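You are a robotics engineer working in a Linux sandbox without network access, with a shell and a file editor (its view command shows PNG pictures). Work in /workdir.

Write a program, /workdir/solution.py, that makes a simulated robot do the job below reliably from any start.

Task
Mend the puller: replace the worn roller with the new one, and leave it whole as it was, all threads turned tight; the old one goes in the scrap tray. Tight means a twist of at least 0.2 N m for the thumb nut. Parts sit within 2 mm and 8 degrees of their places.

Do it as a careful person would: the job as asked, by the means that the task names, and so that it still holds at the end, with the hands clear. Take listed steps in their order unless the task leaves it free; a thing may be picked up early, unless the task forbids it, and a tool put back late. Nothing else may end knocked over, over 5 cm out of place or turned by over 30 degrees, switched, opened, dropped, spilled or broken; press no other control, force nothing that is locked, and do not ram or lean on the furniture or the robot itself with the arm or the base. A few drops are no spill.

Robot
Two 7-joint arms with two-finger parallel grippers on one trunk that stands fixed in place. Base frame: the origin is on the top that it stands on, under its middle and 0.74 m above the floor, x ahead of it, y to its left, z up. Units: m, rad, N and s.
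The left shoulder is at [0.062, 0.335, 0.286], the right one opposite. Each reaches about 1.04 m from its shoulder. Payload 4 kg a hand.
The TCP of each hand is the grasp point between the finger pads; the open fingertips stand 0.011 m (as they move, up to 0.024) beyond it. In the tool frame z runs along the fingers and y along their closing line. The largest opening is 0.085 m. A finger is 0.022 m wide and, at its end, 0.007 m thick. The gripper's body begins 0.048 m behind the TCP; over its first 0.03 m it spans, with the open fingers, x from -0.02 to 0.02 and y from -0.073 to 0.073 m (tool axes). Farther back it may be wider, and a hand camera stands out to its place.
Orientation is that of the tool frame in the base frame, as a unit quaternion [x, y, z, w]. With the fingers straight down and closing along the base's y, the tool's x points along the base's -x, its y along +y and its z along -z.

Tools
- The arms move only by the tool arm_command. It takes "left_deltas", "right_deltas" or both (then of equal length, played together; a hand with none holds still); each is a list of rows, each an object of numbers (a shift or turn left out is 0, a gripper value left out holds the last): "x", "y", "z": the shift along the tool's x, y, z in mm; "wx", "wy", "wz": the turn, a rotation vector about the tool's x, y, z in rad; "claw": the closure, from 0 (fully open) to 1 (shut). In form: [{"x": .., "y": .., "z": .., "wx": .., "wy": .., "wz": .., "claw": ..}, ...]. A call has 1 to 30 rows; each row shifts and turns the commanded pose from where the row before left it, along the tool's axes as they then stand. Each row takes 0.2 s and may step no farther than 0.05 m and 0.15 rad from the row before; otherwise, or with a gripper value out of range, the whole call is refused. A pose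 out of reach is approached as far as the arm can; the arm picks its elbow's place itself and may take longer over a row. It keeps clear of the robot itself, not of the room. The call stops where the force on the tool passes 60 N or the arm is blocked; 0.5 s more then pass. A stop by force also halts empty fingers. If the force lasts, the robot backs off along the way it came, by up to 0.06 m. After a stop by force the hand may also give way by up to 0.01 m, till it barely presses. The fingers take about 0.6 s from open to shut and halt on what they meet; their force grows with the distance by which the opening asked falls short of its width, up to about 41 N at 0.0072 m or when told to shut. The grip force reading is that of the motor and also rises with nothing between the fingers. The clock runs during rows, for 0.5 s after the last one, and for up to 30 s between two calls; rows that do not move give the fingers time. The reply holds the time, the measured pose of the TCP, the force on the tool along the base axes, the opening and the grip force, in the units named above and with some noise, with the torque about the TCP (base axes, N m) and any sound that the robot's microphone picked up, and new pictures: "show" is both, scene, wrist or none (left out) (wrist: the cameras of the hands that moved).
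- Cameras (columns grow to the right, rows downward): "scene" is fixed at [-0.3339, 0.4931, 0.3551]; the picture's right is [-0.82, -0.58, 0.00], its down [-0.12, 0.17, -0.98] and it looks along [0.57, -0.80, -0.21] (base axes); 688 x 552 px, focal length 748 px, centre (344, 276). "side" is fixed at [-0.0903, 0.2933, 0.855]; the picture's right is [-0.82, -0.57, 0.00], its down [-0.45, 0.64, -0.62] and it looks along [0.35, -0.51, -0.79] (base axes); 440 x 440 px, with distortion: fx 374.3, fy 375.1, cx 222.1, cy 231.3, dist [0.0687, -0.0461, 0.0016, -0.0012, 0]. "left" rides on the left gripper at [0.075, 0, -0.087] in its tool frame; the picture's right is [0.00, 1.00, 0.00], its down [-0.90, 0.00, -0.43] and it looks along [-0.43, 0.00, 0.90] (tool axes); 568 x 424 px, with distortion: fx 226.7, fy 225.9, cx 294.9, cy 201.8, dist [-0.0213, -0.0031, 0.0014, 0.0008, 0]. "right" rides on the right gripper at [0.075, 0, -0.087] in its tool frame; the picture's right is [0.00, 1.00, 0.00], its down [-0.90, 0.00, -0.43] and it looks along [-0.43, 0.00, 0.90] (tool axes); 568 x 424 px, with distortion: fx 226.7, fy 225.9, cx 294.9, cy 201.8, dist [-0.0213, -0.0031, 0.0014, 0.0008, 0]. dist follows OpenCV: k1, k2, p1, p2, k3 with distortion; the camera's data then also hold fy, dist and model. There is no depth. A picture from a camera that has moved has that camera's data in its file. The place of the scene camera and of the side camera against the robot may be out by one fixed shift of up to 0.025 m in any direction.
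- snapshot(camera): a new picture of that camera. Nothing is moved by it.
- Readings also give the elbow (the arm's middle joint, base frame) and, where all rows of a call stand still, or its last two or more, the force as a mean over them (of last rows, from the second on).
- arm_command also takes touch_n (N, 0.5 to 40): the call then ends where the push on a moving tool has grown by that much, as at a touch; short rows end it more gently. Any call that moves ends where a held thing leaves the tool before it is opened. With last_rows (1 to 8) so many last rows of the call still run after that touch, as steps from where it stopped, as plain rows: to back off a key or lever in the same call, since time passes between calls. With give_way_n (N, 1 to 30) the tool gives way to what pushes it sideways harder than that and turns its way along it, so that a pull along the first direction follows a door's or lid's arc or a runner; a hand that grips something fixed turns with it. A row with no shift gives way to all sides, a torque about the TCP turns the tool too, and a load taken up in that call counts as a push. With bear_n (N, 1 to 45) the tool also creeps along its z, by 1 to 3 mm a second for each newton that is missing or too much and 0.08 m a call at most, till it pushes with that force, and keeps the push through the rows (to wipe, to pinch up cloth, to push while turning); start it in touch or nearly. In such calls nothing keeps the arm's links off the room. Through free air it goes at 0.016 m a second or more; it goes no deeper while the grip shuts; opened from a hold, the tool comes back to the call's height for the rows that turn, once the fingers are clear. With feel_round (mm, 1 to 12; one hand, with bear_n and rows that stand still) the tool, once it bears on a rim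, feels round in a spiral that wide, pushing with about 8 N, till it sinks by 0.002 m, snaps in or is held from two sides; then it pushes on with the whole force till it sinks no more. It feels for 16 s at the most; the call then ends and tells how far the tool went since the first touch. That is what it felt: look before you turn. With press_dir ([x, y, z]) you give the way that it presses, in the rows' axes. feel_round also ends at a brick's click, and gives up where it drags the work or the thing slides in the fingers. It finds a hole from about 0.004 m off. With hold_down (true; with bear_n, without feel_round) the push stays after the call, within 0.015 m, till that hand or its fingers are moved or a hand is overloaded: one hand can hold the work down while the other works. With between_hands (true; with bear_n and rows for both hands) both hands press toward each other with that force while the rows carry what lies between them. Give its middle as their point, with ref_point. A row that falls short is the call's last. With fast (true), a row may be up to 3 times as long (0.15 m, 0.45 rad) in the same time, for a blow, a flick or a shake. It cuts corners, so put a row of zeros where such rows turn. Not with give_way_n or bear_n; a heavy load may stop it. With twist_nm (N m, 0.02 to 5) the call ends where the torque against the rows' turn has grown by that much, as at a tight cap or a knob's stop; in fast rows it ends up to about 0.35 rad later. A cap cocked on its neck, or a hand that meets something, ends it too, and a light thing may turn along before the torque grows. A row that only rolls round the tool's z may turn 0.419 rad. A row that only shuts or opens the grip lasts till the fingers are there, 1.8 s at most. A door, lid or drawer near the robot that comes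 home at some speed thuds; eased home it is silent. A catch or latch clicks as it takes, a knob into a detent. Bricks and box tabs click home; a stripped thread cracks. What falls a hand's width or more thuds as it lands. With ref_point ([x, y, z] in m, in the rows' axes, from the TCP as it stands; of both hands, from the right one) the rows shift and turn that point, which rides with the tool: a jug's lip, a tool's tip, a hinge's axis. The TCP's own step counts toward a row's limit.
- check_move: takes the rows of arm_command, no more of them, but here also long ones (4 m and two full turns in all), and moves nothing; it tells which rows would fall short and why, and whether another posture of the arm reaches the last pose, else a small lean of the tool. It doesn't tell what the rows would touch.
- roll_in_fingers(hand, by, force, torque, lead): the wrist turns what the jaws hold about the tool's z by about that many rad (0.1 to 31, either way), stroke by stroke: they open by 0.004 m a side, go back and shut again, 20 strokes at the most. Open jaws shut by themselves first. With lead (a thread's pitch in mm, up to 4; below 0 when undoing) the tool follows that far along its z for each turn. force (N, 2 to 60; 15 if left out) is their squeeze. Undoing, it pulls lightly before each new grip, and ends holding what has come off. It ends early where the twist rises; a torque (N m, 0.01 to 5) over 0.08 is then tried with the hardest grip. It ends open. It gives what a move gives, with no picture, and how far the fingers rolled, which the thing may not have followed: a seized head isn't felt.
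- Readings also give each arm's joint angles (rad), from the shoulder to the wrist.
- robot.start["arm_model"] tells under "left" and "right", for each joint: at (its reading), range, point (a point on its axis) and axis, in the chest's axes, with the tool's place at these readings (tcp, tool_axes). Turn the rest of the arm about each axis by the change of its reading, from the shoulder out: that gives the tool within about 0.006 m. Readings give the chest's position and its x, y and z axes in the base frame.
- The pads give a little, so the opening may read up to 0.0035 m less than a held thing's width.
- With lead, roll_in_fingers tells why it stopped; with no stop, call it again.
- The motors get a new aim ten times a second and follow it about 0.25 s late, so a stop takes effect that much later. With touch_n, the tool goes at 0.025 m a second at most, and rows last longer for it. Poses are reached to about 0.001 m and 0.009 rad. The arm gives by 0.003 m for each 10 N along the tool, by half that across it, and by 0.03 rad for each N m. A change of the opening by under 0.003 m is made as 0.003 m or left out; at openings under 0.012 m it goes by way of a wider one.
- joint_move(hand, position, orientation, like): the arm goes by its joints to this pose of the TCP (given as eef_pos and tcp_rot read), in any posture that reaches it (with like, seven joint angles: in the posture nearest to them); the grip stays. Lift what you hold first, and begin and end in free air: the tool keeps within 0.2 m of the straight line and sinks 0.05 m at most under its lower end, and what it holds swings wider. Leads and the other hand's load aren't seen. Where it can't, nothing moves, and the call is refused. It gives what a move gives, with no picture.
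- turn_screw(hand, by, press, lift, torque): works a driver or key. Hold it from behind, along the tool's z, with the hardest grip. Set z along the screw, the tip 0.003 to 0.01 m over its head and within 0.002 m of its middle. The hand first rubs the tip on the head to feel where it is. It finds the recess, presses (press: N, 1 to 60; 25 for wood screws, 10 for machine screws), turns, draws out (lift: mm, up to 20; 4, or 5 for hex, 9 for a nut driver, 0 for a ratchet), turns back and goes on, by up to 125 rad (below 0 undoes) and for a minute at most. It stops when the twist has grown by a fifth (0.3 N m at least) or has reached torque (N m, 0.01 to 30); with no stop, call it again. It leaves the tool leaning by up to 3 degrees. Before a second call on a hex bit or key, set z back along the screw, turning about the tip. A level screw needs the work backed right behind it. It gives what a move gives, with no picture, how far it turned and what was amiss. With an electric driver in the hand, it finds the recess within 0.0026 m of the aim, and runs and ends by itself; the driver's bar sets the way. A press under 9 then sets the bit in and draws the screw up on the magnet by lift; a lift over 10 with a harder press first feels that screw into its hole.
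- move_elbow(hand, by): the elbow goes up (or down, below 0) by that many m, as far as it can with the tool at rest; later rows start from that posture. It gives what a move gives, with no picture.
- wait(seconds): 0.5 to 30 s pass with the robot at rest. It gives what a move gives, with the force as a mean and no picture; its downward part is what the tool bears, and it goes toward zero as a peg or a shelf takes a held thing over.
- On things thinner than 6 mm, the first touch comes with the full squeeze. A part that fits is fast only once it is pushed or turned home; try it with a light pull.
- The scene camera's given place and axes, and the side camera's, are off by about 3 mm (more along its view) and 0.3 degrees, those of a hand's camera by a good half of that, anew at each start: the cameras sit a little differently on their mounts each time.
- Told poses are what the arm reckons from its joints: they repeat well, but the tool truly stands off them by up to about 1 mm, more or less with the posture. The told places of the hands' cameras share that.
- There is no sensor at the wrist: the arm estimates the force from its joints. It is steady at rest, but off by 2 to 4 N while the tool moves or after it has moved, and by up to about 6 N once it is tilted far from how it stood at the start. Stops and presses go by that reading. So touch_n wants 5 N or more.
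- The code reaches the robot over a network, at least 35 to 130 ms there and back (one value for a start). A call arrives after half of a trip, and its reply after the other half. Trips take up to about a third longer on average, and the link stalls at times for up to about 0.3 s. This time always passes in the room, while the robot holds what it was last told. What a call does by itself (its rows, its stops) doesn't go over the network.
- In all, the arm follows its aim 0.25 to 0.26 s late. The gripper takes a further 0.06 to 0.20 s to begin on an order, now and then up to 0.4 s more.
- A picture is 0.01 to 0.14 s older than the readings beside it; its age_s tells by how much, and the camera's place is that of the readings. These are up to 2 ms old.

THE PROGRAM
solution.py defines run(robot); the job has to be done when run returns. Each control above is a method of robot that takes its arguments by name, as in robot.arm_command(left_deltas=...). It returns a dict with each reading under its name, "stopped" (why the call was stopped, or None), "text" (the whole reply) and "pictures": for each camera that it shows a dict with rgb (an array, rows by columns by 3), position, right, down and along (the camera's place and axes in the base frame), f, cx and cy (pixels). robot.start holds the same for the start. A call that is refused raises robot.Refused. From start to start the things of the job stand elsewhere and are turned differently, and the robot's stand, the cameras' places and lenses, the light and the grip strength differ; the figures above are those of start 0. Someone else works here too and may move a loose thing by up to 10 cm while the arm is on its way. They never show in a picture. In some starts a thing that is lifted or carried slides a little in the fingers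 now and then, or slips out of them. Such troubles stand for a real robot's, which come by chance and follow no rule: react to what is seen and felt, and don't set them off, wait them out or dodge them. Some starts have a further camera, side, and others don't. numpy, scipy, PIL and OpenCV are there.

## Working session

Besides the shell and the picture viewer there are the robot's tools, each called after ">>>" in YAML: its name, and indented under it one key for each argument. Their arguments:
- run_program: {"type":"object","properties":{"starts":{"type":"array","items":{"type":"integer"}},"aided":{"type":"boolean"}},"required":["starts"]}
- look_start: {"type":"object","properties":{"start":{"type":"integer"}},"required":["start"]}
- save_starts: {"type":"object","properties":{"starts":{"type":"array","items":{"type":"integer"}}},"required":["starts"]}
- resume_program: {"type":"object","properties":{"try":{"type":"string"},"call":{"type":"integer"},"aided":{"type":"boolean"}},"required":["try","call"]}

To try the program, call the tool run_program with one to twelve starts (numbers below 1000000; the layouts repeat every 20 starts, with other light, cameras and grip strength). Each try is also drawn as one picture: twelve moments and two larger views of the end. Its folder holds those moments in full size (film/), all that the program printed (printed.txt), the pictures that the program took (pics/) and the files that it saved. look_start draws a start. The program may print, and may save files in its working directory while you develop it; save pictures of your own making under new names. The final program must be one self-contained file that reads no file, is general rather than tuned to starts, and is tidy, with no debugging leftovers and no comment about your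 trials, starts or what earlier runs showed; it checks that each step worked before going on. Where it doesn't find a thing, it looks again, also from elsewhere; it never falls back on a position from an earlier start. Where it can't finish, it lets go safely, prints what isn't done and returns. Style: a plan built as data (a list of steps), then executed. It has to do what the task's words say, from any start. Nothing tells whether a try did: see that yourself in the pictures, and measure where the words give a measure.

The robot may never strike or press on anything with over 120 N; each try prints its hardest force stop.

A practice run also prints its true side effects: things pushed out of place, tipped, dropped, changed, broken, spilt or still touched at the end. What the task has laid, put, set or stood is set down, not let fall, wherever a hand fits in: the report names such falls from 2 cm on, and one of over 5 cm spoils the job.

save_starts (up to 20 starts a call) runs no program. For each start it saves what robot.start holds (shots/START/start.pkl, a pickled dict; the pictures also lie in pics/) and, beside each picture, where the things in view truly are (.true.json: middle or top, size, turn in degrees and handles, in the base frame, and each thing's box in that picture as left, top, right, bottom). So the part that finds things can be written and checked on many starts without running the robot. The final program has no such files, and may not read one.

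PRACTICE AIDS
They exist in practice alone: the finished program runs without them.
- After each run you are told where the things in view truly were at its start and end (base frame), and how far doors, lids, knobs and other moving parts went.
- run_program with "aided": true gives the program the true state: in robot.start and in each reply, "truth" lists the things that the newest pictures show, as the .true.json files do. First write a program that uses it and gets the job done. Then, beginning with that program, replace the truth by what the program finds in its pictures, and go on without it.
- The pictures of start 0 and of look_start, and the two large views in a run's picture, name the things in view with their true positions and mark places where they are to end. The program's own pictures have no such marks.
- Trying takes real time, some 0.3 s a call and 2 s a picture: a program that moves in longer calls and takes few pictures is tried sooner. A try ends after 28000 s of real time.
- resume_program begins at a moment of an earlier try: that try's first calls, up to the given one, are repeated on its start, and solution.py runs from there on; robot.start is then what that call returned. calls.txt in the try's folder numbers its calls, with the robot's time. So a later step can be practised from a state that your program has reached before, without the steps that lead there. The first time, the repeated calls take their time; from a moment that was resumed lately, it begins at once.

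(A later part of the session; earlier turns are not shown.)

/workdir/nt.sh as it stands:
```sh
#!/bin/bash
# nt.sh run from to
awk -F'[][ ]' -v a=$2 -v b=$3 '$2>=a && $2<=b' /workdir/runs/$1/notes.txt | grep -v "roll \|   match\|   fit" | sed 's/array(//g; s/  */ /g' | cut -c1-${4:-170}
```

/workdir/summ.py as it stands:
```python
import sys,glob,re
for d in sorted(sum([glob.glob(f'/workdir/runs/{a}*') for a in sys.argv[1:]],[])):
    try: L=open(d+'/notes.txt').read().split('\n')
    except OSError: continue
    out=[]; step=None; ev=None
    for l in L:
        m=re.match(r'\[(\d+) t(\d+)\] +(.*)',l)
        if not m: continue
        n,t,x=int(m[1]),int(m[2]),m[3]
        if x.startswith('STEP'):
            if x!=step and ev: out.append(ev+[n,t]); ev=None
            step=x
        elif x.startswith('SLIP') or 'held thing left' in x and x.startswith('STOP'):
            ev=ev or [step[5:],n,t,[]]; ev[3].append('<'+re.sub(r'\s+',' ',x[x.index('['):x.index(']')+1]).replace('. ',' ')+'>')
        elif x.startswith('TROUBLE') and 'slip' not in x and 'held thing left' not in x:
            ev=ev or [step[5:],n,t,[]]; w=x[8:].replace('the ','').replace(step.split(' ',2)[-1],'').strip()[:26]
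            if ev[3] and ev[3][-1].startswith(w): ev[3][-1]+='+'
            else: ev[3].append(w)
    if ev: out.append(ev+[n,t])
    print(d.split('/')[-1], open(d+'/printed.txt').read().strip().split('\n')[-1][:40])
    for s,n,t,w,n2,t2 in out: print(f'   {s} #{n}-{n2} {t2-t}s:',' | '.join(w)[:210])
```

>>> run_program:
  starts: [120,121,122,124,126,127,129,131,133,135,136,138]
  aided: true

```text
start 120: the program ran to its end; ended at 1337 s after 920 calls; force stops 0; side effects: none; picture: runs/020_start120/film.png
truly, at the start (base frame, m): roller middle [0.101, -0.23, 0.015], turned -30.0 degrees; knurled wheel middle [0.14, 0.008, 0.029], turned -90.0 degrees; bearing plate middle [0.14, 0.025, 0.049], turned -90.0 degrees; large gear middle [0.14, 0.04, 0.058], turned -90.0 degrees; small gear middle [0.14, 0.008, 0.058], turned -90.0 degrees; gear cover middle [0.14, 0.025, 0.071], turned -90.0 degrees; spacer middle [0.14, 0.085, 0.06], turned -90.0 degrees; spacer middle [0.14, -0.035, 0.06], turned -90.0 degrees; thumb nut middle [0.14, 0.085, 0.082], turned -90.0 degrees; thumb nut middle [0.14, -0.035, 0.082], turned -90.0 degrees; worn roller middle [0.14, 0.04, 0.029], turned -90.0 degrees; scrap top [0.27, -0.29, 0.004], turned -90.0 degrees; elastic puller leaflet middle [0.429, -0.115, 0.133], turned -90.0 degrees; scrap tray middle [0.27, -0.29, 0.014], turned -90.0 degrees
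truly, at the end (base frame, m): roller middle [0.349, 0.133, 0.015], turned -30.0 degrees; knurled wheel middle [0.14, 0.008, 0.029], turned -90.0 degrees; bearing plate middle [0.071, 0.134, 0.004], turned -90.0 degrees; large gear middle [0.009, 0.097, 0.005], turned -90.0 degrees; small gear middle [0.134, 0.151, 0.005], turned -37.0 degrees; gear cover middle [0.287, 0.125, 0.004], turned -90.0 degrees; spacer middle [0.224, 0.133, 0.007], turned -90.0 degrees; spacer middle [0.125, -0.083, 0.007], turned -90.0 degrees; thumb nut middle [0.206, -0.128, 0.008], turned 55.0 degrees; thumb nut middle [0.233, -0.092, 0.008], turned 54.0 degrees; worn roller middle [0.267, -0.287, 0.019], turned -44.0 degrees; scrap top [0.27, -0.29, 0.004], turned -90.0 degrees; elastic puller leaflet middle [0.429, -0.118, 0.133], turned -90.0 degrees; tension unit leaflet middle [0.429, 0.485, 0.133], turned -90.0 degrees; scrap tray middle [0.27, -0.29, 0.014], turned -90.0 degrees
Not done: put_on new roller; put_on bearing plate; put_on la

start 121: the program ran to its end; ended at 1029 s after 677 calls; force stops 0; side effects: none; picture: runs/020_start121/film.png
truly, at the start (base frame, m): roller middle [0.381, 0.095, 0.015], turned -44.0 degrees; knurled wheel middle [0.24, 0.008, 0.029], turned -90.0 degrees; bearing plate middle [0.24, 0.025, 0.049], turned -90.0 degrees; large gear middle [0.24, 0.04, 0.058], turned -90.0 degrees; gear cover middle [0.24, 0.025, 0.071], turned -90.0 degrees; spacer middle [0.24, -0.035, 0.06], turned -90.0 degrees; thumb nut middle [0.24, 0.085, 0.082], turned -90.0 degrees; thumb nut middle [0.24, -0.035, 0.082], turned -90.0 degrees; worn roller middle [0.24, 0.04, 0.029], turned -90.0 degrees; scrap top [0.37, -0.29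, 0.004], turned -90.0 degrees; elastic puller leaflet middle [0.533, -0.126, 0.133], turned -89.0 degrees; scrap tray middle [0.37, -0.29, 0.014], turned -90.0 degrees; tension unit leaflet middle [0.529, 0.485, 0.133], turned -90.0 degrees
truly, at the end (base frame, m): roller middle [0.24, 0.04, 0.029], turned -89.0 degrees; knurled wheel middle [0.24, 0.008, 0.029], turned -90.0 degrees; bearing plate middle [0.24, 0.025, 0.049], turned -90.0 degrees; large gear middle [0.24, 0.04, 0.058], turned -91.0 degrees; gear cover middle [0.24, 0.025, 0.071], turned -90.0 degrees; spacer middle [0.24, -0.035, 0.06], turned -90.0 degrees; thumb nut middle [0.24, 0.085, 0.082], turned 33.0 degrees; thumb nut middle [0.24, -0.035, 0.082], turned 33.0 degrees; worn roller middle [0.367, -0.289, 0.019], turned -45.0 degrees; scrap top [0.37, -0.29, 0.004], turned -90.0 degrees; tension unit leaflet middle [0.529, 0.485, 0.133], turned -90.0 degrees; elastic puller leaflet middle [0.533, -0.126, 0.133], turned -89.0 degrees; scrap tray middle [0.37, -0.29, 0.014], turned -90.0 degrees
The puller is mended and the worn roller is in the scrap tra

start 122: the program ran to its end; ended at 1126 s after 728 calls; force stops 0; side effects: none; picture: runs/020_start122/film.png
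truly, at the start (base frame, m): roller middle [0.186, -0.106, 0.015], turned 42.0 degrees; knurled wheel middle [0.19, 0.008, 0.029], turned -90.0 degrees; bearing plate middle [0.19, 0.025, 0.049], turned -90.0 degrees; large gear middle [0.19, 0.04, 0.058], turned -90.0 degrees; small gear middle [0.19, 0.008, 0.058], turned -90.0 degrees; gear cover middle [0.19, 0.025, 0.071], turned -90.0 degrees; spacer middle [0.19, 0.085, 0.06], turned -90.0 degrees; spacer middle [0.19, -0.035, 0.06], turned -90.0 degrees; thumb nut middle [0.19, 0.085, 0.082], turned -90.0 degrees; thumb nut middle [0.19, -0.035, 0.082], turned -90.0 degrees; worn roller middle [0.19, 0.04, 0.029], turned -90.0 degrees; scrap top [0.32, -0.29, 0.004], turned -90.0 degrees; elastic puller leaflet middle [0.479, -0.141, 0.133], turned -91.0 degrees; scrap tray middle [0.32, -0.29, 0.014], turned -90.0 degrees
truly, at the end (base frame, m): roller middle [0.19, 0.04, 0.029], turned 41.0 degrees; knurled wheel middle [0.19, 0.008, 0.029], turned -90.0 degrees; bearing plate middle [0.19, 0.025, 0.049], turned -90.0 degrees; large gear middle [0.19, 0.04, 0.058], turned -92.0 degrees; small gear middle [0.19, 0.008, 0.058], turned -91.0 degrees; gear cover middle [0.341, 0.107, 0.004], turned -90.0 degrees; spacer middle [0.278, 0.134, 0.007], turned -90.0 degrees; thumb nut middle [0.179, 0.143, 0.008], turned 27.0 degrees; thumb nut middle [0.278, -0.091, 0.008], turned 53.0 degrees; worn roller middle [0.317, -0.289, 0.019], turned -45.0 degrees; scrap top [0.32, -0.29, 0.004], turned -90.0 degrees; tension unit leaflet middle [0.479, 0.485, 0.133], turned -90.0 degrees; elastic puller leaflet middle [0.479, -0.141, 0.133], turned -91.0 degrees; scrap tray middle [0.32, -0.29, 0.014], turned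 -90.0 degrees
Not done: put_on left spacer; put_on right spacer; put_on ge

start 124: the program ran to its end; ended at 912 s after 607 calls; force stops 0; side effects: none; picture: runs/020_start124/film.png
truly, at the start (base frame, m): roller middle [0.205, -0.077, 0.015], turned 161.0 degrees; knurled wheel middle [0.24, 0.058, 0.029], turned -90.0 degrees; bearing plate middle [0.24, 0.075, 0.049], turned -90.0 degrees; large gear middle [0.24, 0.09, 0.058], turned -90.0 degrees; small gear middle [0.24, 0.058, 0.058], turned -90.0 degrees; gear cover middle [0.24, 0.075, 0.071], turned -90.0 degrees; spacer middle [0.24, 0.015, 0.06], turned -90.0 degrees; thumb nut middle [0.24, 0.135, 0.082], turned -90.0 degrees; thumb nut middle [0.24, 0.015, 0.082], turned -90.0 degrees; worn roller middle [0.24, 0.09, 0.029], turned -90.0 degrees; scrap top [0.337, -0.182, 0.004], turned -86.0 degrees; elastic puller leaflet middle [0.518, -0.076, 0.133], turned -86.0 degrees; scrap tray middle [0.337, -0.182, 0.014], turned -86.0 degrees; tension unit leaflet middle [0.529, 0.535, 0.133], turned -90.0 degrees
truly, at the end (base frame, m): roller middle [0.24, 0.09, 0.029], turned 163.0 degrees; knurled wheel middle [0.24, 0.058, 0.029], turned -90.0 degrees; bearing plate middle [0.24, 0.075, 0.049], turned -90.0 degrees; large gear middle [0.24, 0.09, 0.058], turned -100.0 degrees; small gear middle [0.24, 0.058, 0.058], turned 27.0 degrees; gear cover middle [0.24, 0.075, 0.071], turned -90.0 degrees; spacer middle [0.24, 0.015, 0.06], turned -89.0 degrees; thumb nut middle [0.073, 0.012, 0.008], turned 55.0 degrees; thumb nut middle [0.313, -0.056, 0.008], turned 56.0 degrees; worn roller middle [0.337, -0.182, 0.019], turned -136.0 degrees; scrap top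 [0.337, -0.182, 0.004], turned -86.0 degrees; elastic puller leaflet middle [0.517, -0.076, 0.133], turned -85.0 degrees; tension unit leaflet middle [0.529, 0.535, 0.133], turned -90.0 degrees
Not done: take_off gear cover; take_off right spacer; take_o

start 126: the program ran to its end; ended at 1146 s after 812 calls; force stops 0; side effects: none; picture: runs/020_start126/film.png
truly, at the start (base frame, m): roller middle [0.279, -0.146, 0.015], turned -12.0 degrees; knurled wheel middle [0.24, 0.058, 0.029], turned -90.0 degrees; bearing plate middle [0.24, 0.075, 0.049], turned -90.0 degrees; large gear middle [0.24, 0.09, 0.058], turned -90.0 degrees; gear cover middle [0.24, 0.075, 0.071], turned -90.0 degrees; spacer middle [0.24, 0.015, 0.06], turned -90.0 degrees; thumb nut middle [0.24, 0.135, 0.082], turned -90.0 degrees; thumb nut middle [0.24, 0.015, 0.082], turned -90.0 degrees; worn roller middle [0.24, 0.09, 0.029], turned -90.0 degrees; scrap top [0.156, -0.012, 0.004], turned -93.0 degrees; elastic puller leaflet middle [0.479, 0.038, 0.133], turned -89.0 degrees; scrap tray middle [0.156, -0.012, 0.014], turned -93.0 degrees; tension unit leaflet middle [0.529, 0.535, 0.133], turned -90.0 degrees
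truly, at the end (base frame, m): roller middle [0.273, 0.059, 0.029], turned -15.0 degrees; knurled wheel middle [0.24, 0.058, 0.029], turned -90.0 degrees; bearing plate middle [0.098, 0.144, 0.004], turned -90.0 degrees; large gear middle [0.035, 0.089, 0.005], turned -102.0 degrees; small gear middle [0.179, -0.1, 0.005], turned -90.0 degrees; gear cover middle [0.171, 0.179, 0.004], turned -90.0 degrees; spacer middle [0.233, 0.197, 0.007], turned -45.0 degrees; spacer middle [0.233, -0.046, 0.007], turned -132.0 degrees; thumb nut middle [0.233, -0.091, 0.008], turned 55.0 degrees; thumb nut middle [0.352, -0.125, 0.008], turned 58.0 degrees; worn roller middle [0.152, -0.01, 0.019], turned -45.0 degrees; scrap top [0.151, -0.011, 0.004], turned -93.0 degrees; scrap tray middle [0.151, -0.011, 0.014], turned -93.0 degrees; elastic puller leaflet middle [0.479, 0.038, 0.133], turned -89.0 degrees; tension unit leaflet middle [0.529, 0.535, 0.133], turned -90.0 degrees
Not done: put_on new roller; put_on bearing plate; put_on la

start 127: the program ran to its end; ended at 1523 s after 961 calls; force stops 0; side effects: none; picture: runs/020_start127/film.png
truly, at the start (base frame, m): roller middle [0.347, -0.275, 0.015], turned -17.0 degrees; knurled wheel middle [0.29, 0.008, 0.029], turned -90.0 degrees; bearing plate middle [0.29, 0.025, 0.049], turned -90.0 degrees; large gear middle [0.29, 0.04, 0.058], turned -90.0 degrees; gear cover middle [0.29, 0.025, 0.071], turned -90.0 degrees; spacer middle [0.29, -0.035, 0.06], turned -90.0 degrees; thumb nut middle [0.29, 0.085, 0.082], turned -90.0 degrees; thumb nut middle [0.29, -0.035, 0.082], turned -90.0 degrees; worn roller middle [0.29, 0.04, 0.029], turned -90.0 degrees; scrap top [0.343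, -0.174, 0.004], turned 100.0 degrees; elastic puller leaflet middle [0.579, -0.115, 0.133], turned -90.0 degrees; scrap tray middle [0.343, -0.174, 0.014], turned 100.0 degrees; tension unit leaflet middle [0.579, 0.485, 0.133], turned -90.0 degrees
truly, at the end (base frame, m): roller middle [0.347, -0.275, 0.015], turned -17.0 degrees; knurled wheel middle [0.29, 0.008, 0.029], turned -90.0 degrees; bearing plate middle [0.441, 0.134, 0.004], turned -90.0 degrees; large gear middle [0.233, -0.128, 0.005], turned -90.0 degrees; small gear middle [0.179, 0.089, 0.005], turned -90.0 degrees; gear cover middle [0.197, -0.019, 0.004], turned -90.0 degrees; spacer middle [0.215, 0.116, 0.007], turned -90.0 degrees; spacer middle [0.378, 0.134, 0.007], turned -90.0 degrees; thumb nut middle [0.245, 0.314, 0.013], turned -88.0 degrees; thumb nut middle [0.269, -0.091, 0.008], turned 54.0 degrees; worn roller middle [0.29, 0.04, 0.029], turned -90.0 degrees; scrap top [0.343, -0.174, 0.004], turned 100.0 degrees; scrap tray middle [0.343, -0.174, 0.014], turned 100.0 degrees; tension unit leaflet middle [0.579, 0.485, 0.133], turned -90.0 degrees; elastic puller leaflet middle [0.579, -0.115, 0.133], turned -90.0 degrees
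Not done: take_off left thumb nut; take_off left thumb nut;

start 129: the program ran to its end; ended at 1134 s after 817 calls; force stops 0; side effects: none; picture: runs/020_start129/film.png
truly, at the start (base frame, m): roller middle [0.382, -0.074, 0.015], turned -175.0 degrees; knurled wheel middle [0.29, 0.008, 0.029], turned -90.0 degrees; bearing plate middle [0.29, 0.025, 0.049], turned -90.0 degrees; large gear middle [0.29, 0.04, 0.058], turned -90.0 degrees; small gear middle [0.29, 0.008, 0.058], turned -90.0 degrees; gear cover middle [0.29, 0.025, 0.071], turned -90.0 degrees; spacer middle [0.29, 0.085, 0.06], turned -90.0 degrees; spacer middle [0.29, -0.035, 0.06], turned -90.0 degrees; thumb nut middle [0.29, 0.085, 0.082], turned -90.0 degrees; thumb nut middle [0.29, -0.035, 0.082], turned -90.0 degrees; worn roller middle [0.29, 0.04, 0.029], turned -90.0 degrees; scrap top [0.42, -0.29, 0.004], turned -90.0 degrees; scrap tray middle [0.42, -0.29, 0.014], turned -90.0 degrees; elastic puller leaflet middle [0.585, -0.035, 0.133], turned -91.0 degrees
truly, at the end (base frame, m): roller middle [0.382, -0.074, 0.015], turned -175.0 degrees; knurled wheel middle [0.29, 0.008, 0.029], turned -90.0 degrees; bearing plate middle [0.269, -0.154, 0.004], turned -90.0 degrees; large gear middle [0.412, 0.179, 0.005], turned -105.0 degrees; small gear middle [0.278, 0.142, 0.005], turned -45.0 degrees; gear cover middle [0.197, 0.017, 0.004], turned -90.0 degrees; spacer middle [0.215, -0.091, 0.007], turned -90.0 degrees; spacer middle [0.233, 0.125, 0.007], turned -90.0 degrees; thumb nut middle [0.332, -0.118, 0.008], turned 56.0 degrees; thumb nut middle [0.377, 0.142, 0.008], turned 55.0 degrees; worn roller middle [0.414, -0.293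, 0.019], turned -44.0 degrees; scrap top [0.417, -0.292, 0.004], turned -90.0 degrees; tension unit leaflet middle [0.579, 0.485, 0.133], turned -90.0 degrees; elastic puller leaflet middle [0.585, -0.035, 0.133], turned -91.0 degrees
Not done: scrap worn roller; put_on new roller; put_on beari

start 131: the program ran to its end; ended at 877 s after 521 calls; force stops 1, the hardest at 60 N; side effects: none; picture: runs/020_start131/film.png
truly, at the start (base frame, m): roller middle [0.144, -0.2, 0.015], turned 17.0 degrees; knurled wheel middle [0.14, 0.058, 0.029], turned -90.0 degrees; bearing plate middle [0.14, 0.075, 0.049], turned -90.0 degrees; small gear middle [0.14, 0.058, 0.058], turned -90.0 degrees; gear cover middle [0.14, 0.075, 0.071], turned -90.0 degrees; spacer middle [0.14, 0.015, 0.06], turned -90.0 degrees; thumb nut middle [0.14, 0.135, 0.082], turned -90.0 degrees; thumb nut middle [0.14, 0.015, 0.082], turned -90.0 degrees; worn roller middle [0.14, 0.09, 0.029], turned -90.0 degrees; scrap top [0.27, -0.24, 0.004], turned -90.0 degrees; elastic puller leaflet middle [0.432, -0.099, 0.133], turned -89.0 degrees; scrap tray middle [0.27, -0.24, 0.014], turned -90.0 degrees
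truly, at the end (base frame, m): roller middle [0.144, -0.2, 0.015], turned 17.0 degrees; knurled wheel middle [0.14, 0.058, 0.029], turned -90.0 degrees; bearing plate middle [0.046, 0.2, 0.004], turned -96.0 degrees; large gear middle [0.16, -0.101, 0.005], turned -89.0 degrees; small gear middle [0.098, -0.073, 0.005], turned -90.0 degrees; gear cover middle [0.296, 0.152, 0.004], turned -90.0 degrees; spacer middle [0.188, -0.064, 0.007], turned -90.0 degrees; spacer middle [0.143, -0.055, 0.007], turned -90.0 degrees; thumb nut middle [0.233, 0.188, 0.008], turned 55.0 degrees; thumb nut middle [0.233, -0.036, 0.008], turned -61.0 degrees; worn roller middle [0.14, 0.09, 0.029], turned -90.0 degrees; scrap top [0.27, -0.24, 0.004], turned -90.0 degrees; elastic puller leaflet middle [0.432, -0.099, 0.133], turned -89.0 degrees; tension unit leaflet middle [0.429, 0.535, 0.133], turned -90.0 degrees; scrap tray middle [0.27, -0.24, 0.014], turned -90.0 degrees
Not done: take_off bearing plate; scrap worn roller; put_on

start 133: the program ran to its end; ended at 1209 s after 895 calls; force stops 0; side effects: none; picture: runs/020_start133/film.png
truly, at the start (base frame, m): roller middle [0.334, -0.053, 0.015], turned -140.0 degrees; knurled wheel middle [0.24, 0.058, 0.029], turned -90.0 degrees; bearing plate middle [0.24, 0.075, 0.049], turned -90.0 degrees; large gear middle [0.24, 0.09, 0.058], turned -90.0 degrees; gear cover middle [0.24, 0.075, 0.071], turned -90.0 degrees; spacer middle [0.24, 0.015, 0.06], turned -90.0 degrees; thumb nut middle [0.24, 0.135, 0.082], turned -90.0 degrees; thumb nut middle [0.24, 0.015, 0.082], turned -90.0 degrees; worn roller middle [0.24, 0.09, 0.029], turned -90.0 degrees; scrap top [0.354, -0.209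, 0.004], turned -171.0 degrees; elastic puller leaflet middle [0.529, -0.065, 0.133], turned -90.0 degrees; scrap tray middle [0.354, -0.209, 0.014], turned -171.0 degrees
truly, at the end (base frame, m): roller middle [0.334, -0.053, 0.015], turned -140.0 degrees; knurled wheel middle [0.24, 0.058, 0.029], turned -90.0 degrees; bearing plate middle [0.385, 0.189, 0.004], turned -90.0 degrees; large gear middle [0.297, 0.036, 0.032], turned 136.0 degrees; small gear middle [0.196, -0.073, 0.005], turned -90.0 degrees; gear cover middle [0.152, 0.044, 0.004], turned -90.0 degrees; spacer middle [0.151, 0.152, 0.007], turned -90.0 degrees; spacer middle [0.323, 0.188, 0.007], turned -90.0 degrees; thumb nut middle [0.27, -0.062, 0.008], turned 43.0 degrees; thumb nut middle [0.223, -0.036, 0.008], turned 55.0 degrees; worn roller middle [0.24, 0.09, 0.029], turned -90.0 degrees; scrap top [0.354, -0.209, 0.004], turned -171.0 degrees; tension unit leaflet middle [0.529, 0.535, 0.133], turned -90.0 degrees; elastic puller leaflet middle [0.529, -0.065, 0.133], turned -90.0 degrees; scrap tray middle [0.354, -0.209, 0.014], turned -171.0 degrees
Not done: take_off large gear; take_off large gear; take_off

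start 135: the program ran to its end; ended at 1428 s after 873 calls; force stops 0; side effects: none; picture: runs/020_start135/film.png
truly, at the start (base frame, m): roller middle [0.087, -0.096, 0.015], turned 153.0 degrees; knurled wheel middle [0.14, 0.058, 0.029], turned -90.0 degrees; bearing plate middle [0.14, 0.075, 0.049], turned -90.0 degrees; large gear middle [0.14, 0.09, 0.058], turned -90.0 degrees; small gear middle [0.14, 0.058, 0.058], turned -90.0 degrees; gear cover middle [0.14, 0.075, 0.071], turned -90.0 degrees; spacer middle [0.14, 0.015, 0.06], turned -90.0 degrees; thumb nut middle [0.14, 0.135, 0.082], turned -90.0 degrees; thumb nut middle [0.14, 0.015, 0.082], turned -90.0 degrees; worn roller middle [0.14, 0.09, 0.029], turned -90.0 degrees; scrap top [0.231, -0.178, 0.004], turned 76.0 degrees; elastic puller leaflet middle [0.402, -0.02, 0.133], turned -90.0 degrees; scrap tray middle [0.231, -0.178, 0.014], turned 76.0 degrees; tension unit leaflet middle [0.429, 0.535, 0.133], turned -90.0 degrees
truly, at the end (base frame, m): roller middle [0.14, 0.09, 0.029], turned -177.0 degrees; knurled wheel middle [0.14, 0.058, 0.029], turned -90.0 degrees; bearing plate middle [0.14, 0.075, 0.049], turned -90.0 degrees; large gear middle [0.14, 0.09, 0.058], turned -29.0 degrees; small gear middle [0.14, 0.058, 0.058], turned -78.0 degrees; gear cover middle [0.14, 0.075, 0.071], turned -90.0 degrees; spacer middle [0.14, 0.015, 0.06], turned 24.0 degrees; thumb nut middle [0.14, 0.135, 0.082], turned 31.0 degrees; thumb nut middle [0.14, 0.015, 0.082], turned 28.0 degrees; worn roller middle [0.229, -0.178, 0.019], turned -15.0 degrees; scrap top [0.231, -0.178, 0.004], turned 76.0 degrees; elastic puller leaflet middle [0.404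, -0.02, 0.133], turned -90.0 degrees; tension unit leaflet middle [0.429, 0.535, 0.133], turned -90.0 degrees; scrap tray middle [0.231, -0.178, 0.014], turned 76.0 degrees
The puller is mended and the worn roller is in the scrap tra

start 136: the program ran to its end; ended at 2102 s after 1380 calls; force stops 0; side effects: none; picture: runs/020_start136/film.png
truly, at the start (base frame, m): roller middle [0.278, 0.037, 0.015], turned 111.0 degrees; knurled wheel middle [0.14, 0.058, 0.029], turned -90.0 degrees; bearing plate middle [0.14, 0.075, 0.049], turned -90.0 degrees; large gear middle [0.14, 0.09, 0.058], turned -90.0 degrees; small gear middle [0.14, 0.058, 0.058], turned -90.0 degrees; gear cover middle [0.14, 0.075, 0.071], turned -90.0 degrees; spacer middle [0.14, 0.135, 0.06], turned -90.0 degrees; spacer middle [0.14, 0.015, 0.06], turned -90.0 degrees; thumb nut middle [0.14, 0.135, 0.082], turned -90.0 degrees; thumb nut middle [0.14, 0.015, 0.082], turned -90.0 degrees; worn roller middle [0.14, 0.09, 0.029], turned -90.0 degrees; scrap top [0.184, -0.106, 0.004], turned -16.0 degrees; elastic puller leaflet middle [0.429, -0.065, 0.133], turned -90.0 degrees; scrap tray middle [0.184, -0.106, 0.014], turned -16.0 degrees; tension unit leaflet middle [0.429, 0.535, 0.133], turned -90.0 degrees
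truly, at the end (base frame, m): 
Not done: put_on new roller; put_on bearing plate; put_on la

start 138: the program ran to its end; ended at 1255 s after 869 calls; force stops 0; side effects: ef worn was dropped, not set down; picture: runs/020_start138/film.png
truly, at the start (base frame, m): roller middle [0.375, -0.082, 0.015], turned -75.0 degrees; knurled wheel middle [0.24, 0.058, 0.029], turned -90.0 degrees; bearing plate middle [0.24, 0.075, 0.049], turned -90.0 degrees; large gear middle [0.24, 0.09, 0.058], turned -90.0 degrees; gear cover middle [0.24, 0.075, 0.071], turned -90.0 degrees; spacer middle [0.24, 0.015, 0.06], turned -90.0 degrees; thumb nut middle [0.24, 0.135, 0.082], turned -90.0 degrees; thumb nut middle [0.24, 0.015, 0.082], turned -90.0 degrees; worn roller middle [0.24, 0.09, 0.029], turned -90.0 degrees; scrap top [0.37, -0.24, 0.004], turned -90.0 degrees; elastic puller leaflet middle [0.529, -0.065, 0.133], turned -90.0 degrees; scrap tray middle [0.37, -0.24, 0.014], turned -90.0 degrees
truly, at the end (base frame, m): roller middle [0.375, -0.082, 0.015], turned -75.0 degrees; knurled wheel middle [0.24, 0.058, 0.029], turned -90.0 degrees; bearing plate middle [0.386, 0.18, 0.004], turned -90.0 degrees; large gear middle [0.134, 0.162, 0.005], turned -89.0 degrees; small gear middle [0.26, -0.063, 0.005], turned -90.0 degrees; gear cover middle [0.152, 0.046, 0.004], turned -90.0 degrees; spacer middle [0.189, 0.18, 0.007], turned -90.0 degrees; spacer middle [0.323, 0.188, 0.007], turned -90.0 degrees; thumb nut middle [0.314, -0.054, 0.008], turned 54.0 degrees; thumb nut middle [0.215, -0.037, 0.008], turned 54.0 degrees; worn roller middle [0.286, 0.034, 0.029], turned -140.0 degrees; scrap top [0.37, -0.24, 0.004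], turned -90.0 degrees; tension unit leaflet middle [0.529, 0.535, 0.133], turned -90.0 degrees; elastic puller leaflet middle [0.529, -0.065, 0.133], turned -90.0 degrees; scrap tray middle [0.37, -0.24, 0.014], turned -90.0 degrees
Not done: scrap worn roller; put_on new roller; put_on beari
```

```bash
cd /workdir && cp -r src src_020 && python3 summ.py 020 | awk '/^020/ || /\|/' | cut -c1-200; grep -c SLIP runs/020*/notes.txt | awk -F: '{s+=$2} END{print s}'
```

```text
020_start120 Not done: put_on new roller; put_on bear
   take_off gear cover #112-136 25s: <[287 125.9 32.9]> | is not between fingers
   put_on new roller #323-919 767s: <[350.1 135.1 58.6]> | is not between fingers | is nowhere to be seen++++++++++
020_start121 The puller is mended and the worn roller
   take_off bearing plate #203-266 66s: <[ 351.7 -124.5 31.8]> | is not between fingers | <[ 349.5 -127.5 58.6]>
   put_on gear cover #483-528 52s: <[240 25.2 114.6]> | has slid in fingers
020_start122 Not done: put_on left spacer; put_on rig
   take_off left thumb nut #151-167 19s: <[265 113.8 128.6]> | there is no room for hand
   take_off gear cover #179-205 27s: <[341 106.8 58.7]> | <[341 106.7 22.3]>
   put_on bearing plate #339-390 57s: <[171.6 0.3 128.6]> | there is no room for hand
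   put_on large gear #401-450 46s: <[ 250.2 -135.4 120.5]> | <[ 253.1 -136.2 119.8]>
   put_on small gear #466-486 25s: <[190.1 7.9 97.2]> | is not between fingers
   put_on left spacer #498-726 387s: <[190.1 84.7 123.7]> | <[192 185.1 238 ]> | there is no room for hand+++++++++
020_start124 Not done: take_off gear cover; take_off 
   take_off right spacer #133-163 35s: <[323.2 188.1 52.3]> | is not between fingers
   put_on gear cover #449-503 60s: <[151.8 124.2 128 ]> | <[241 75.8 114.3]>
   put_on left thumb nut #515-581 102s: <[212.5 70 123.3]> | is nowhere to be seen
020_start126 Not done: put_on new roller; put_on bear
   take_off right spacer #124-181 70s: <[232.4 -46.4 61.9]> | there is no room for hand | stopped in row 2 (right ha
   put_on new roller #278-811 637s: <[274.2 74.7 129.8]> | is nowhere to be seen++++++++++
020_start127 Not done: take_off left thumb nut; take_
   take_off left thumb nut #97-163 86s: <[261.8 109.6 127.3]> | is nowhere to be seen
   take_off gear cover #177-201 26s: <[196.5 -19.7 35.9]> | is not between fingers
   take_off left thumb nut #345-959 918s: is nowhere to be seen+ | there is no room for hand | is nowhere to be seen | there is no room for hand | is nowhere to be seen | there is no room for hand | i
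020_start129 Not done: scrap worn roller; put_on new 
   take_off large gear #164-188 25s: <[412.8 179.1 49.1]> | is not between fingers
   take_off bearing plate #199-223 24s: <[ 269 -153.7 47.9]> | is not between fingers
   scrap worn roller #237-816 687s: <[ 418.3 -291 133.1]> | is nowhere to be seen++++++++++
020_start131 Not done: take_off bearing plate; scrap 
   take_off right thumb nut #59-347 400s: <[232.5 -37.2 61.4]> | is not between fingers | <[233.1 -36.2 61.6]> | <[233.7 197.2 51.1]> | is not between fingers | <[347.5 187.4 49.9]> | is not between f
   take_off bearing plate #466-519 101s: <[ 53.4 144.5 31.8]> | is not between fingers | does not stand where it wa | there is no room for hand+++++++++ | <[ 54 191.9 128.3]>
020_start133 Not done: take_off large gear; take_off 
   take_off left thumb nut #98-133 43s: <[187.9 177.6 60.8]> | <[187.9 178.9 36.2]> | something is in way of
   take_off gear cover #144-168 24s: <[151.9 43.8 47.2]> | is not between fingers
   take_off large gear #216-268 59s: <[240.4 90 125.4]> | is nowhere to be seen
020_start135 The puller is mended and the worn roller
   take_off gear cover #111-170 70s: <[ 53.5 143 58.7]> | there is no room for hand
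   take_off right spacer #180-300 170s: <[152.3 -91 61.3]> | something is in way of
   put_on gear cover #602-693 109s: <[140 74.8 128.2]> | there is no room for hand | <[140 74.8 115.1]>
   put_on right thumb nut #725-760 100s: <[139.9 15.2 113.5]> | does not go down to its se | arm fell short
020_start136 Not done: put_on new roller; put_on bear
   take_off gear cover #209-267 68s: <[ 53.5 142.7 47.7]> | is not between fingers | stopped in row 2 (right ha | <[ 53.1 142.9 60.3]>
   take_off right spacer #276-450 278s: <[159.6 115 128.6]> | there is no room for hand++
   take_off left spacer #462-611 227s: <[178.9 215.2 128.4]> | there is no room for hand
   put_on new roller #851-1379 677s: <[139.4 89.8 115.5]> | <[166 111.8 121.5]> | <[174.9 74.5 249.6]> | is nowhere to be seen++++++++
020_start138 Not done: scrap worn roller; put_on new 
   take_off bearing plate #179-203 24s: <[386.4 178.4 47.6]> | is not between fingers
   scrap worn roller #217-868 834s: <[283.3 -20.7 141.2]> | is nowhere to be seen+ | there is no room for hand | is nowhere to be seen++ | there is no room for hand | is nowhere to be seen+ | there is
61
```

```bash
cd /workdir && ./nt.sh 020_start120 323 345 150 | head -9; echo; ./nt.sh 020_start126 278 300 150| head -9; echo; ./nt.sh 020_start129 237 262 150 | head -10; echo; ./nt.sh 020_start138 217 240 150 | head -10; echo;  ./nt.sh 020_start124 515 607 150 | grep -v "best" | head -26
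```

```text
[323 t568] SLIP new roller [350.1 135.1 58.6] op 0.0
[323 t568] push [350. 134.9 33.5] off [ 0.1 0.2 25.1] F [2.4, 1.0, 0.3]
[323 t568] TROUBLE the new roller is not between the fingers
[325 t571] STEP put_on new roller
[326 t571] best [350.1 110.1 220. ] [-90. 0.] of 491
[329 t574] sightings new roller [[349.1, 133.1, 16.5])]
[330 t574] best [325. 139.6 86.5] [-195. 0.] of 336
[333 t580] sightings new roller []
[334 t580] best [343.6 -59. 240. ] [-105. 0.] of 544

[278 t508] SLIP new roller [274.2 74.7 129.8] op 0.0
[278 t508] TROUBLE slip
[280 t510] STEP put_on new roller
[281 t510] best [274.2 49.7 220. ] [-90. 0.] of 659
[284 t513] sightings new roller [[272.2, 57.7, 30.5])]
[285 t513] best [278.7 33.6 100.5] [-75. 0.] of 618
[288 t517] sightings new roller []
[289 t517] best [ 274.2 -120.3 240. ] [-90. 0.] of 692
[292 t520] sightings new roller []

[237 t446] SLIP worn roller [ 418.3 -291. 133.1] op 0.0
[237 t446] TROUBLE slip
[239 t447] STEP scrap worn roller
[240 t447] best [ 417.8 -315.5 138. ] [-90. 0.] of 574
[243 t451] locate scrap tray True [ 418.2 -292.2 28. ] truth [ 417. -292. 14.] yaw -90.0 tilt 0
[244 t451] best [ 418.3 -316. 220. ] [-90. 0.] of 614
[246 t453] sightings worn roller [[ 415.3, -291. , 20.5])]
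[247 t453] best [ 415.3 -316. 90.5] [-90. 0.] of 553
[249 t456] sightings worn roller []
[250 t456] best [ 401.1 -397. 232. ] [-255. 10.] of 209

[217 t419] SLIP worn roller [283.3 -20.7 141.2] op 0.0
[217 t419] TROUBLE slip
[218 t420] STEP scrap worn roller
[219 t420] best [ 369.6 -264.8 138. ] [-90. 0.] of 516
[222 t424] locate scrap tray True [ 367.1 -240. 28. ] truth [ 370. -240. 14.] yaw -90.0 tilt 0
[223 t424] best [283.3 -45.7 220. ] [-90. 0.] of 742
[226 t428] sightings worn roller [[285.3, 35.3, 30.5])]
[227 t428] best [285.3 10.3 100.5] [-90. 0.] of 735
[230 t431] sightings worn roller []
[231 t431] best [ 283.3 -215.7 240. ] [-90. 0.] of 606

[515 t780] SLIP left thumb nut [212.5 70. 123.3] op 0.0
[515 t780] TROUBLE slip
[517 t782] STEP put_on left thumb nut
[521 t785] sightings left thumb nut [[74.5, 12. , 10.2])]
[525 t789] sightings left thumb nut [[73.5, 21. , 10.2])]
[529 t795] posture 0.45 [78.3 15.9 26. ] [240.9 90. ] [('thumb nut', [0.073, 0.012, 0.008], 55.0, 0)]
[533 t806] sightings left thumb nut [[73.5, 11. , 10.2]), [ 352.5, -194. , 14.2])]
[537 t810] sightings left thumb nut [[ 339.5, -200. , 14.2])]
[540 t814] posture 0.36 [ 333.7 -194. 30. ] [103.4 90. ] [('worn roller', [0.337, -0.182, 0.019], -136.0, 0), ('scrap tray', [0.337, -0.182, 0.014], -
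[544 t826] sightings left thumb nut []
[548 t831] sightings left thumb nut [[73.5, 12. , 10.2])]
[551 t834] sightings left thumb nut [[80.5, 13. , 10.2])]
[555 t840] sightings left thumb nut [[ 350. , -196. , 14.2])]
[558 t843] sightings left thumb nut [[74. , 11. , 10.2]), [ 357. , -183. , 14.2])]
[561 t846] sightings left thumb nut [[75. , 12. , 10.2])]
[564 t850] sightings left thumb nut [[651. , 183. , 10.2]), [648. , 214. , 10.2])]
[571 t863] sightings left thumb nut []
[575 t866] sightings left thumb nut []
[580 t881] TROUBLE the left thumb nut is nowhere to be seen
[581 t882] STEP reserve_room gear cover
[582 t882] STEP reserve_room bearing plate
[583 t882] STEP take_off gear cover
[584 t887] TROUBLE there is no free way for the hand
[585 t888] STEP take_off gear cover
[586 t889] TROUBLE there is no free way for the hand
[587 t890] STEP take_off gear cover
```

```bash
cd /workdir; wc -l src/*.py; cat src/a_shapes.py
```

```text
  253 src/a_shapes.py
  197 src/b_vision.py
  225 src/c_arm.py
  774 src/d_job.py
   93 src/z_dev.py
 1542 total
"""Mend the elastic puller: take it apart, swap the worn roller for the new one, build it up again.

The right arm does all the work and sees with its own camera. Lengths are in m, angles in rad.
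"""
from dataclasses import dataclass
from itertools import product

import cv2
import numpy as np
from scipy import ndimage
from scipy.spatial.transform import Rotation

PLAN = [
    ("make_room",),
    ("survey",),
    ("measure_puller",),
    ("reserve_room", "gear cover"),
    ("reserve_room", "bearing plate"),
    ("unscrew", "right thumb nut"),
    ("take_off", "right thumb nut"),
    ("unscrew", "left thumb nut"),
    ("take_off", "left thumb nut"),
    ("take_off", "gear cover"),
    ("take_off", "right spacer"),
    ("take_off", "left spacer"),
    ("take_off", "small gear"),
    ("take_off", "large gear"),
    ("take_off", "bearing plate"),
    ("scrap", "worn roller"),
    ("put_on", "new roller"),
    ("put_on", "bearing plate"),
    ("put_on", "large gear"),
    ("put_on", "small gear"),
    ("put_on", "left spacer"),
    ("put_on", "right spacer"),
    ("put_on", "gear cover"),
    ("put_on", "left thumb nut"),
    ("put_on", "right thumb nut"),
    ("screw_tight", "left thumb nut"),
    ("screw_tight", "right thumb nut"),
    ("check_work",),
    ("withdraw",),
]
ATTEMPTS, ALL_ATTEMPTS = 12, 80     # how often one step, and all steps together, may fail


class Trouble(Exception):
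    """A step cannot go on as planned. detour holds the steps to take before it is tried again."""
    detour = ()


class NotSeen(Trouble):
    """A thing is nowhere to be seen."""


class NoRoom(Trouble):
    """The hand cannot get to a place."""


# ---------------------------------------------------------------- the things

SAMPLES = (np.arange(9) + 0.5) / 9
LYING, UPSIDE_DOWN = np.pi / 2, np.pi


def turned(angle):
    return Rotation.from_euler("z", angle).as_matrix()


def wrapped(angle):
    return (angle + np.pi) % (2 * np.pi) - np.pi


def ring(radius, pieces, z=0.0, y=0.0):
    """A circular edge, as an array [piece, sample, point or outward normal, xyz]."""
    angle = (np.arange(pieces)[:, None] + SAMPLES) * 2 * np.pi / pieces
    normal = np.stack([np.cos(angle), np.sin(angle), 0 * angle], -1)
    return np.stack([normal * radius + [0, y, z], normal], -2)


def rectangle(half_x, half_y, z=0.0, x=0.0, corner=0.002):
    """The four edges of a rectangle without its corners, in the form that ring gives."""
    sides = []
    for normal in np.array([[1.0, 0, 0], [-1, 0, 0], [0, 1, 0], [0, -1, 0]]):
        out, half = (half_x, half_y - corner) if normal[0] else (half_y, half_x - corner)
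        pieces = round(half / 0.004)
        along = ((np.arange(pieces)[:, None] + SAMPLES) / pieces * 2 - 1) * half
        points = normal * out + along[..., None] * np.cross([0, 0, 1], normal) + [x, 0, z]
        sides.append(np.stack([points, np.broadcast_to(normal, points.shape)], -2))
    return np.concatenate(sides)


def placed(edges, position, axes):
    moved = edges @ axes.T
    moved[..., 0, :] += position
    return moved


@dataclass
class Place:
    """Where a thing is: the point over its middle at its greatest height, its heading, and its tilt about its y."""
    top: np.ndarray
    heading: float = 0.0
    tilt: float = 0.0

    @property
    def axes(self):
        return Rotation.from_euler("ZY", [self.heading, self.tilt]).as_matrix()


@dataclass
class Kind:
    """What a thing looks like. Its own frame has its origin in the middle of its top face."""
    width: float
    length: float
    height: float
    depth: float        # how far the fingertips reach down its sides
    edges: np.ndarray   # the edges of its top face
    tint: tuple         # ranges of log(red / green), log(green / blue) and brightness
    blur: float = 0.3   # in pixels; teeth make a soft outline
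    hub: tuple = None   # radius and height of a narrower foot
    waist: float = 0.0  # how deep it is worn round its middle

    @property
    def round(self):
        return self.width == self.length

    @property
    def tumbles(self):
        """Whether it may come to lie on its side and be found by its colour."""
        return self.round and self.tint != PALE

    @property
    def radius(self):
        return np.linalg.norm(self.edges[..., 0, :2], axis=-1).max()

    @property
    def face(self):
        """Lines on its top face, between the outline and the bore."""
        if self.round:
            return np.concatenate([ring(share * self.width, 3) for share in (0.28, 0.35, 0.42)])
        return np.concatenate([rectangle(self.width / 2 - gap, self.length / 2 - gap) for gap in (0.003, 0.012)])

    @property
    def hull(self):
        """Points on its outline, at the top and at the foot."""
        outline = ring(self.width / 2, 16) if self.round else rectangle(self.width / 2, self.length / 2, corner=0)
        return np.concatenate([outline[:, 4, 0], outline[:, 4, 0] - [0, 0, self.height]])

    def tall(self, tilt):
        return self.width if tilt == LYING else self.height

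    def origin(self, place):
        return place.top - [0, 0, self.tall(place.tilt) / 2] + place.axes[:, 2] * self.height / 2

    def edges_from(self, eye):
        """The edges of a round part that show from a point in its own frame."""
        step = self.hub[1] - self.height if self.hub else -self.height
        cylinders, edges = [(self.radius, 0.0, step)], []
        if eye[2] > 0:
            edges.append(self.edges[np.linalg.norm(self.edges[:, 4, 0, :2], axis=1) < 0.7 * self.radius])
        elif eye[2] < -self.height:
            edges.append(ring(BORE, 8, -self.height))
        if self.hub and eye[2] < step:
            cylinders.append((self.hub[0], step, -self.height))
        for radius, upper, lower in cylinders:
            for z, faces_eye in ((upper, upper == 0 and eye[2] > 0), (lower, eye[2] < lower)):
                rim = ring(radius, 16, z)
                edges.append(rim[faces_eye | (rim[:, 4, 1] @ eye > radius)])
            if np.hypot(*eye[:2]) > 2 * radius:
                for side in (-1, 1):
                    normal = turned(np.arctan2(eye[1], eye[0]) + side * np.arccos(radius / np.hypot(*eye[:2])))[:, 0]
                    pieces = round((upper - lower) / 0.004)
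                    z = lower + (np.arange(pieces)[:, None] + SAMPLES) / pieces * (upper - lower)
                    worn = self.waist * np.sin(np.pi * z / self.height) ** 2
                    points = normal * (radius - worn[..., None]) + z[..., None] * [0, 0, 1]
                    edges.append(np.stack([points, np.broadcast_to(normal, points.shape)], -2))
        return np.concatenate(edges)

    def block(self, place, margin=0.0):
        """It as a block with rounded corners: x, y, heading, half sizes, corner radius, top."""
        sizes = (0, 0, self.width / 2 + margin) if self.round else (self.width / 2, self.length / 2, margin)
        return (*place.top[:2], place.heading, *sizes, place.top[2])


GREEN = ((-2.0, -0.2), (0.1, 2.0), (25, 255))
ORANGE = ((0.35, 1.3), (0.3, 2.5), (50, 255))
RED = ((0.55, 3.0), (-0.7, 0.3), (20, 255))
BRASS = ((-0.15, 0.55), (0.1, 3.0), (20, 255))
BROWN = ((0.1, 0.6), (-0.05, 0.5), (15, 130))
BLACK = ((-0.3, 0.3), (-0.3, 0.3), (0, 85))
PALE = ((-0.15, 0.2), (-0.15, 0.3), (55, 255))

BORE = 0.0043
STUDS = (-0.060, 0.060)     # along the puller, from the middle of its cover
WHEEL_SHAFT, ROLLER_SHAFT = -0.017, 0.015
STUD_TOP, SHAFT_TOP, BASE_TOP = 0.0885, 0.0726, 0.014
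THREAD_PITCH, THREAD_LENGTH = 0.00125, 0.0077
TRAY_FLOOR = 0.004

ROLLER_EDGES = np.concatenate([ring(0.018, 16), ring(0.008, 12), ring(BORE, 8)])
PLATE_EDGES = np.concatenate(
    [rectangle(0.022, 0.074)] + [ring(BORE, 6, y=y) for y in (*STUDS, WHEEL_SHAFT, ROLLER_SHAFT)])
NUT_EDGES = np.concatenate([ring(0.0135, 16, -0.0007), ring(0.0045, 8)])

NUT = Kind(0.026, 0.026, 0.015, 0.012, NUT_EDGES, BRASS, hub=(0.008, 0.0045))
SPACER = Kind(0.0155, 0.0155, 0.014, 0.011, np.concatenate([ring(0.0076, 12), ring(BORE, 8)]), BLACK)
SMALL_GEAR = Kind(0.026, 0.026, 0.010, 0.008, np.concatenate([ring(0.0135, 10), ring(BORE, 8)]), BRASS, 1.3)
LARGE_GEAR = Kind(0.036, 0.036, 0.010, 0.008, np.concatenate([ring(0.0185, 10), ring(BORE, 8)]), PALE, 1.3)
COVER = Kind(0.044, 0.148, 0.008, 0.0065, PLATE_EDGES, GREEN)
BEARING_PLATE = Kind(0.044, 0.148, 0.008, 0.0065, PLATE_EDGES, PALE)
WORN_ROLLER = Kind(0.036, 0.036, 0.030, 0.013, ROLLER_EDGES, BROWN, waist=0.002)
NEW_ROLLER = Kind(0.036, 0.036, 0.030, 0.018, ROLLER_EDGES, ORANGE)
TRAY = Kind(0.090, 0.110, 0.028, 0.0, rectangle(0.045, 0.055, corner=0.008), RED)

# Each part's kind, and its seat: how far along the puller, and the height of its top.
PARTS = {
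    "right thumb nut": (NUT, STUDS[0], 0.090),
    "left thumb nut": (NUT, STUDS[1], 0.090),
    "gear cover": (COVER, 0.0, 0.075),
    "right spacer": (SPACER, STUDS[0], 0.067),
    "left spacer": (SPACER, STUDS[1], 0.067),
    "small gear": (SMALL_GEAR, WHEEL_SHAFT, 0.063),
    "large gear": (LARGE_GEAR, ROLLER_SHAFT, 0.063),
    "bearing plate": (BEARING_PLATE, 0.0, 0.053),
    "worn roller": (WORN_ROLLER, ROLLER_SHAFT, 0.044),
    "new roller": (NEW_ROLLER, ROLLER_SHAFT, 0.044),
}
KINDS = {name: kind for name, (kind, _, _) in PARTS.items()} | {"scrap tray": TRAY}


def whole_puller_edges():
    """The edges that show on the whole puller from above; its frame stands on the table under the cover."""
    cover = rectangle(0.022, 0.074, 0.075)
    base = rectangle(0.065, 0.080, BASE_TOP, x=0.035)[::2]
    edges = [cover[abs(cover[:, 4, 0, 0]) > 0.012], base[base[:, 4, 0, 0] > 0.035]]
    edges += [ring(BORE, 6, 0.075, y) for y in (WHEEL_SHAFT, ROLLER_SHAFT)]
    edges += [ring(0.0135, 12, 0.0893, y) for y in STUDS] + [ring(0.0032, 6, STUD_TOP, y) for y in STUDS]
    return np.concatenate(edges)


# The puller's fixed pieces and the tray as blocks: x, y, half sizes, top.
PULLER_BLOCKS = [(0.035, 0.0, 0.065, 0.080, BASE_TOP), (0.035, 0.0, 0.013, 0.106, 0.008),
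                 (0.070, 0.015, 0.022, 0.022, 0.062), (0.0, WHEEL_SHAFT, 0.013, 0.013, 0.044),
                 (0.0, 0.0, 0.004, 0.021, SHAFT_TOP)] + [(0.0, y, 0.007, 0.007, STUD_TOP) for y in STUDS]

TRAY_BLOCKS = [(0.0, 0.0, 0.045, 0.055, TRAY_FLOOR)] + [(x, 0.0, 0.002, 0.055, TRAY.height) for x in (-0.043, 0.043)]
TRAY_BLOCKS += [(0.0, y, 0.045, 0.002, TRAY.height) for y in (-0.053, 0.053)]


def pieces_as_blocks(pieces, place):
    return [(*(place.top + turned(place.heading) @ [x, y, 0])[:2], place.heading, half_x, half_y, 0, top)
            for x, y, half_x, half_y, top in pieces]
```

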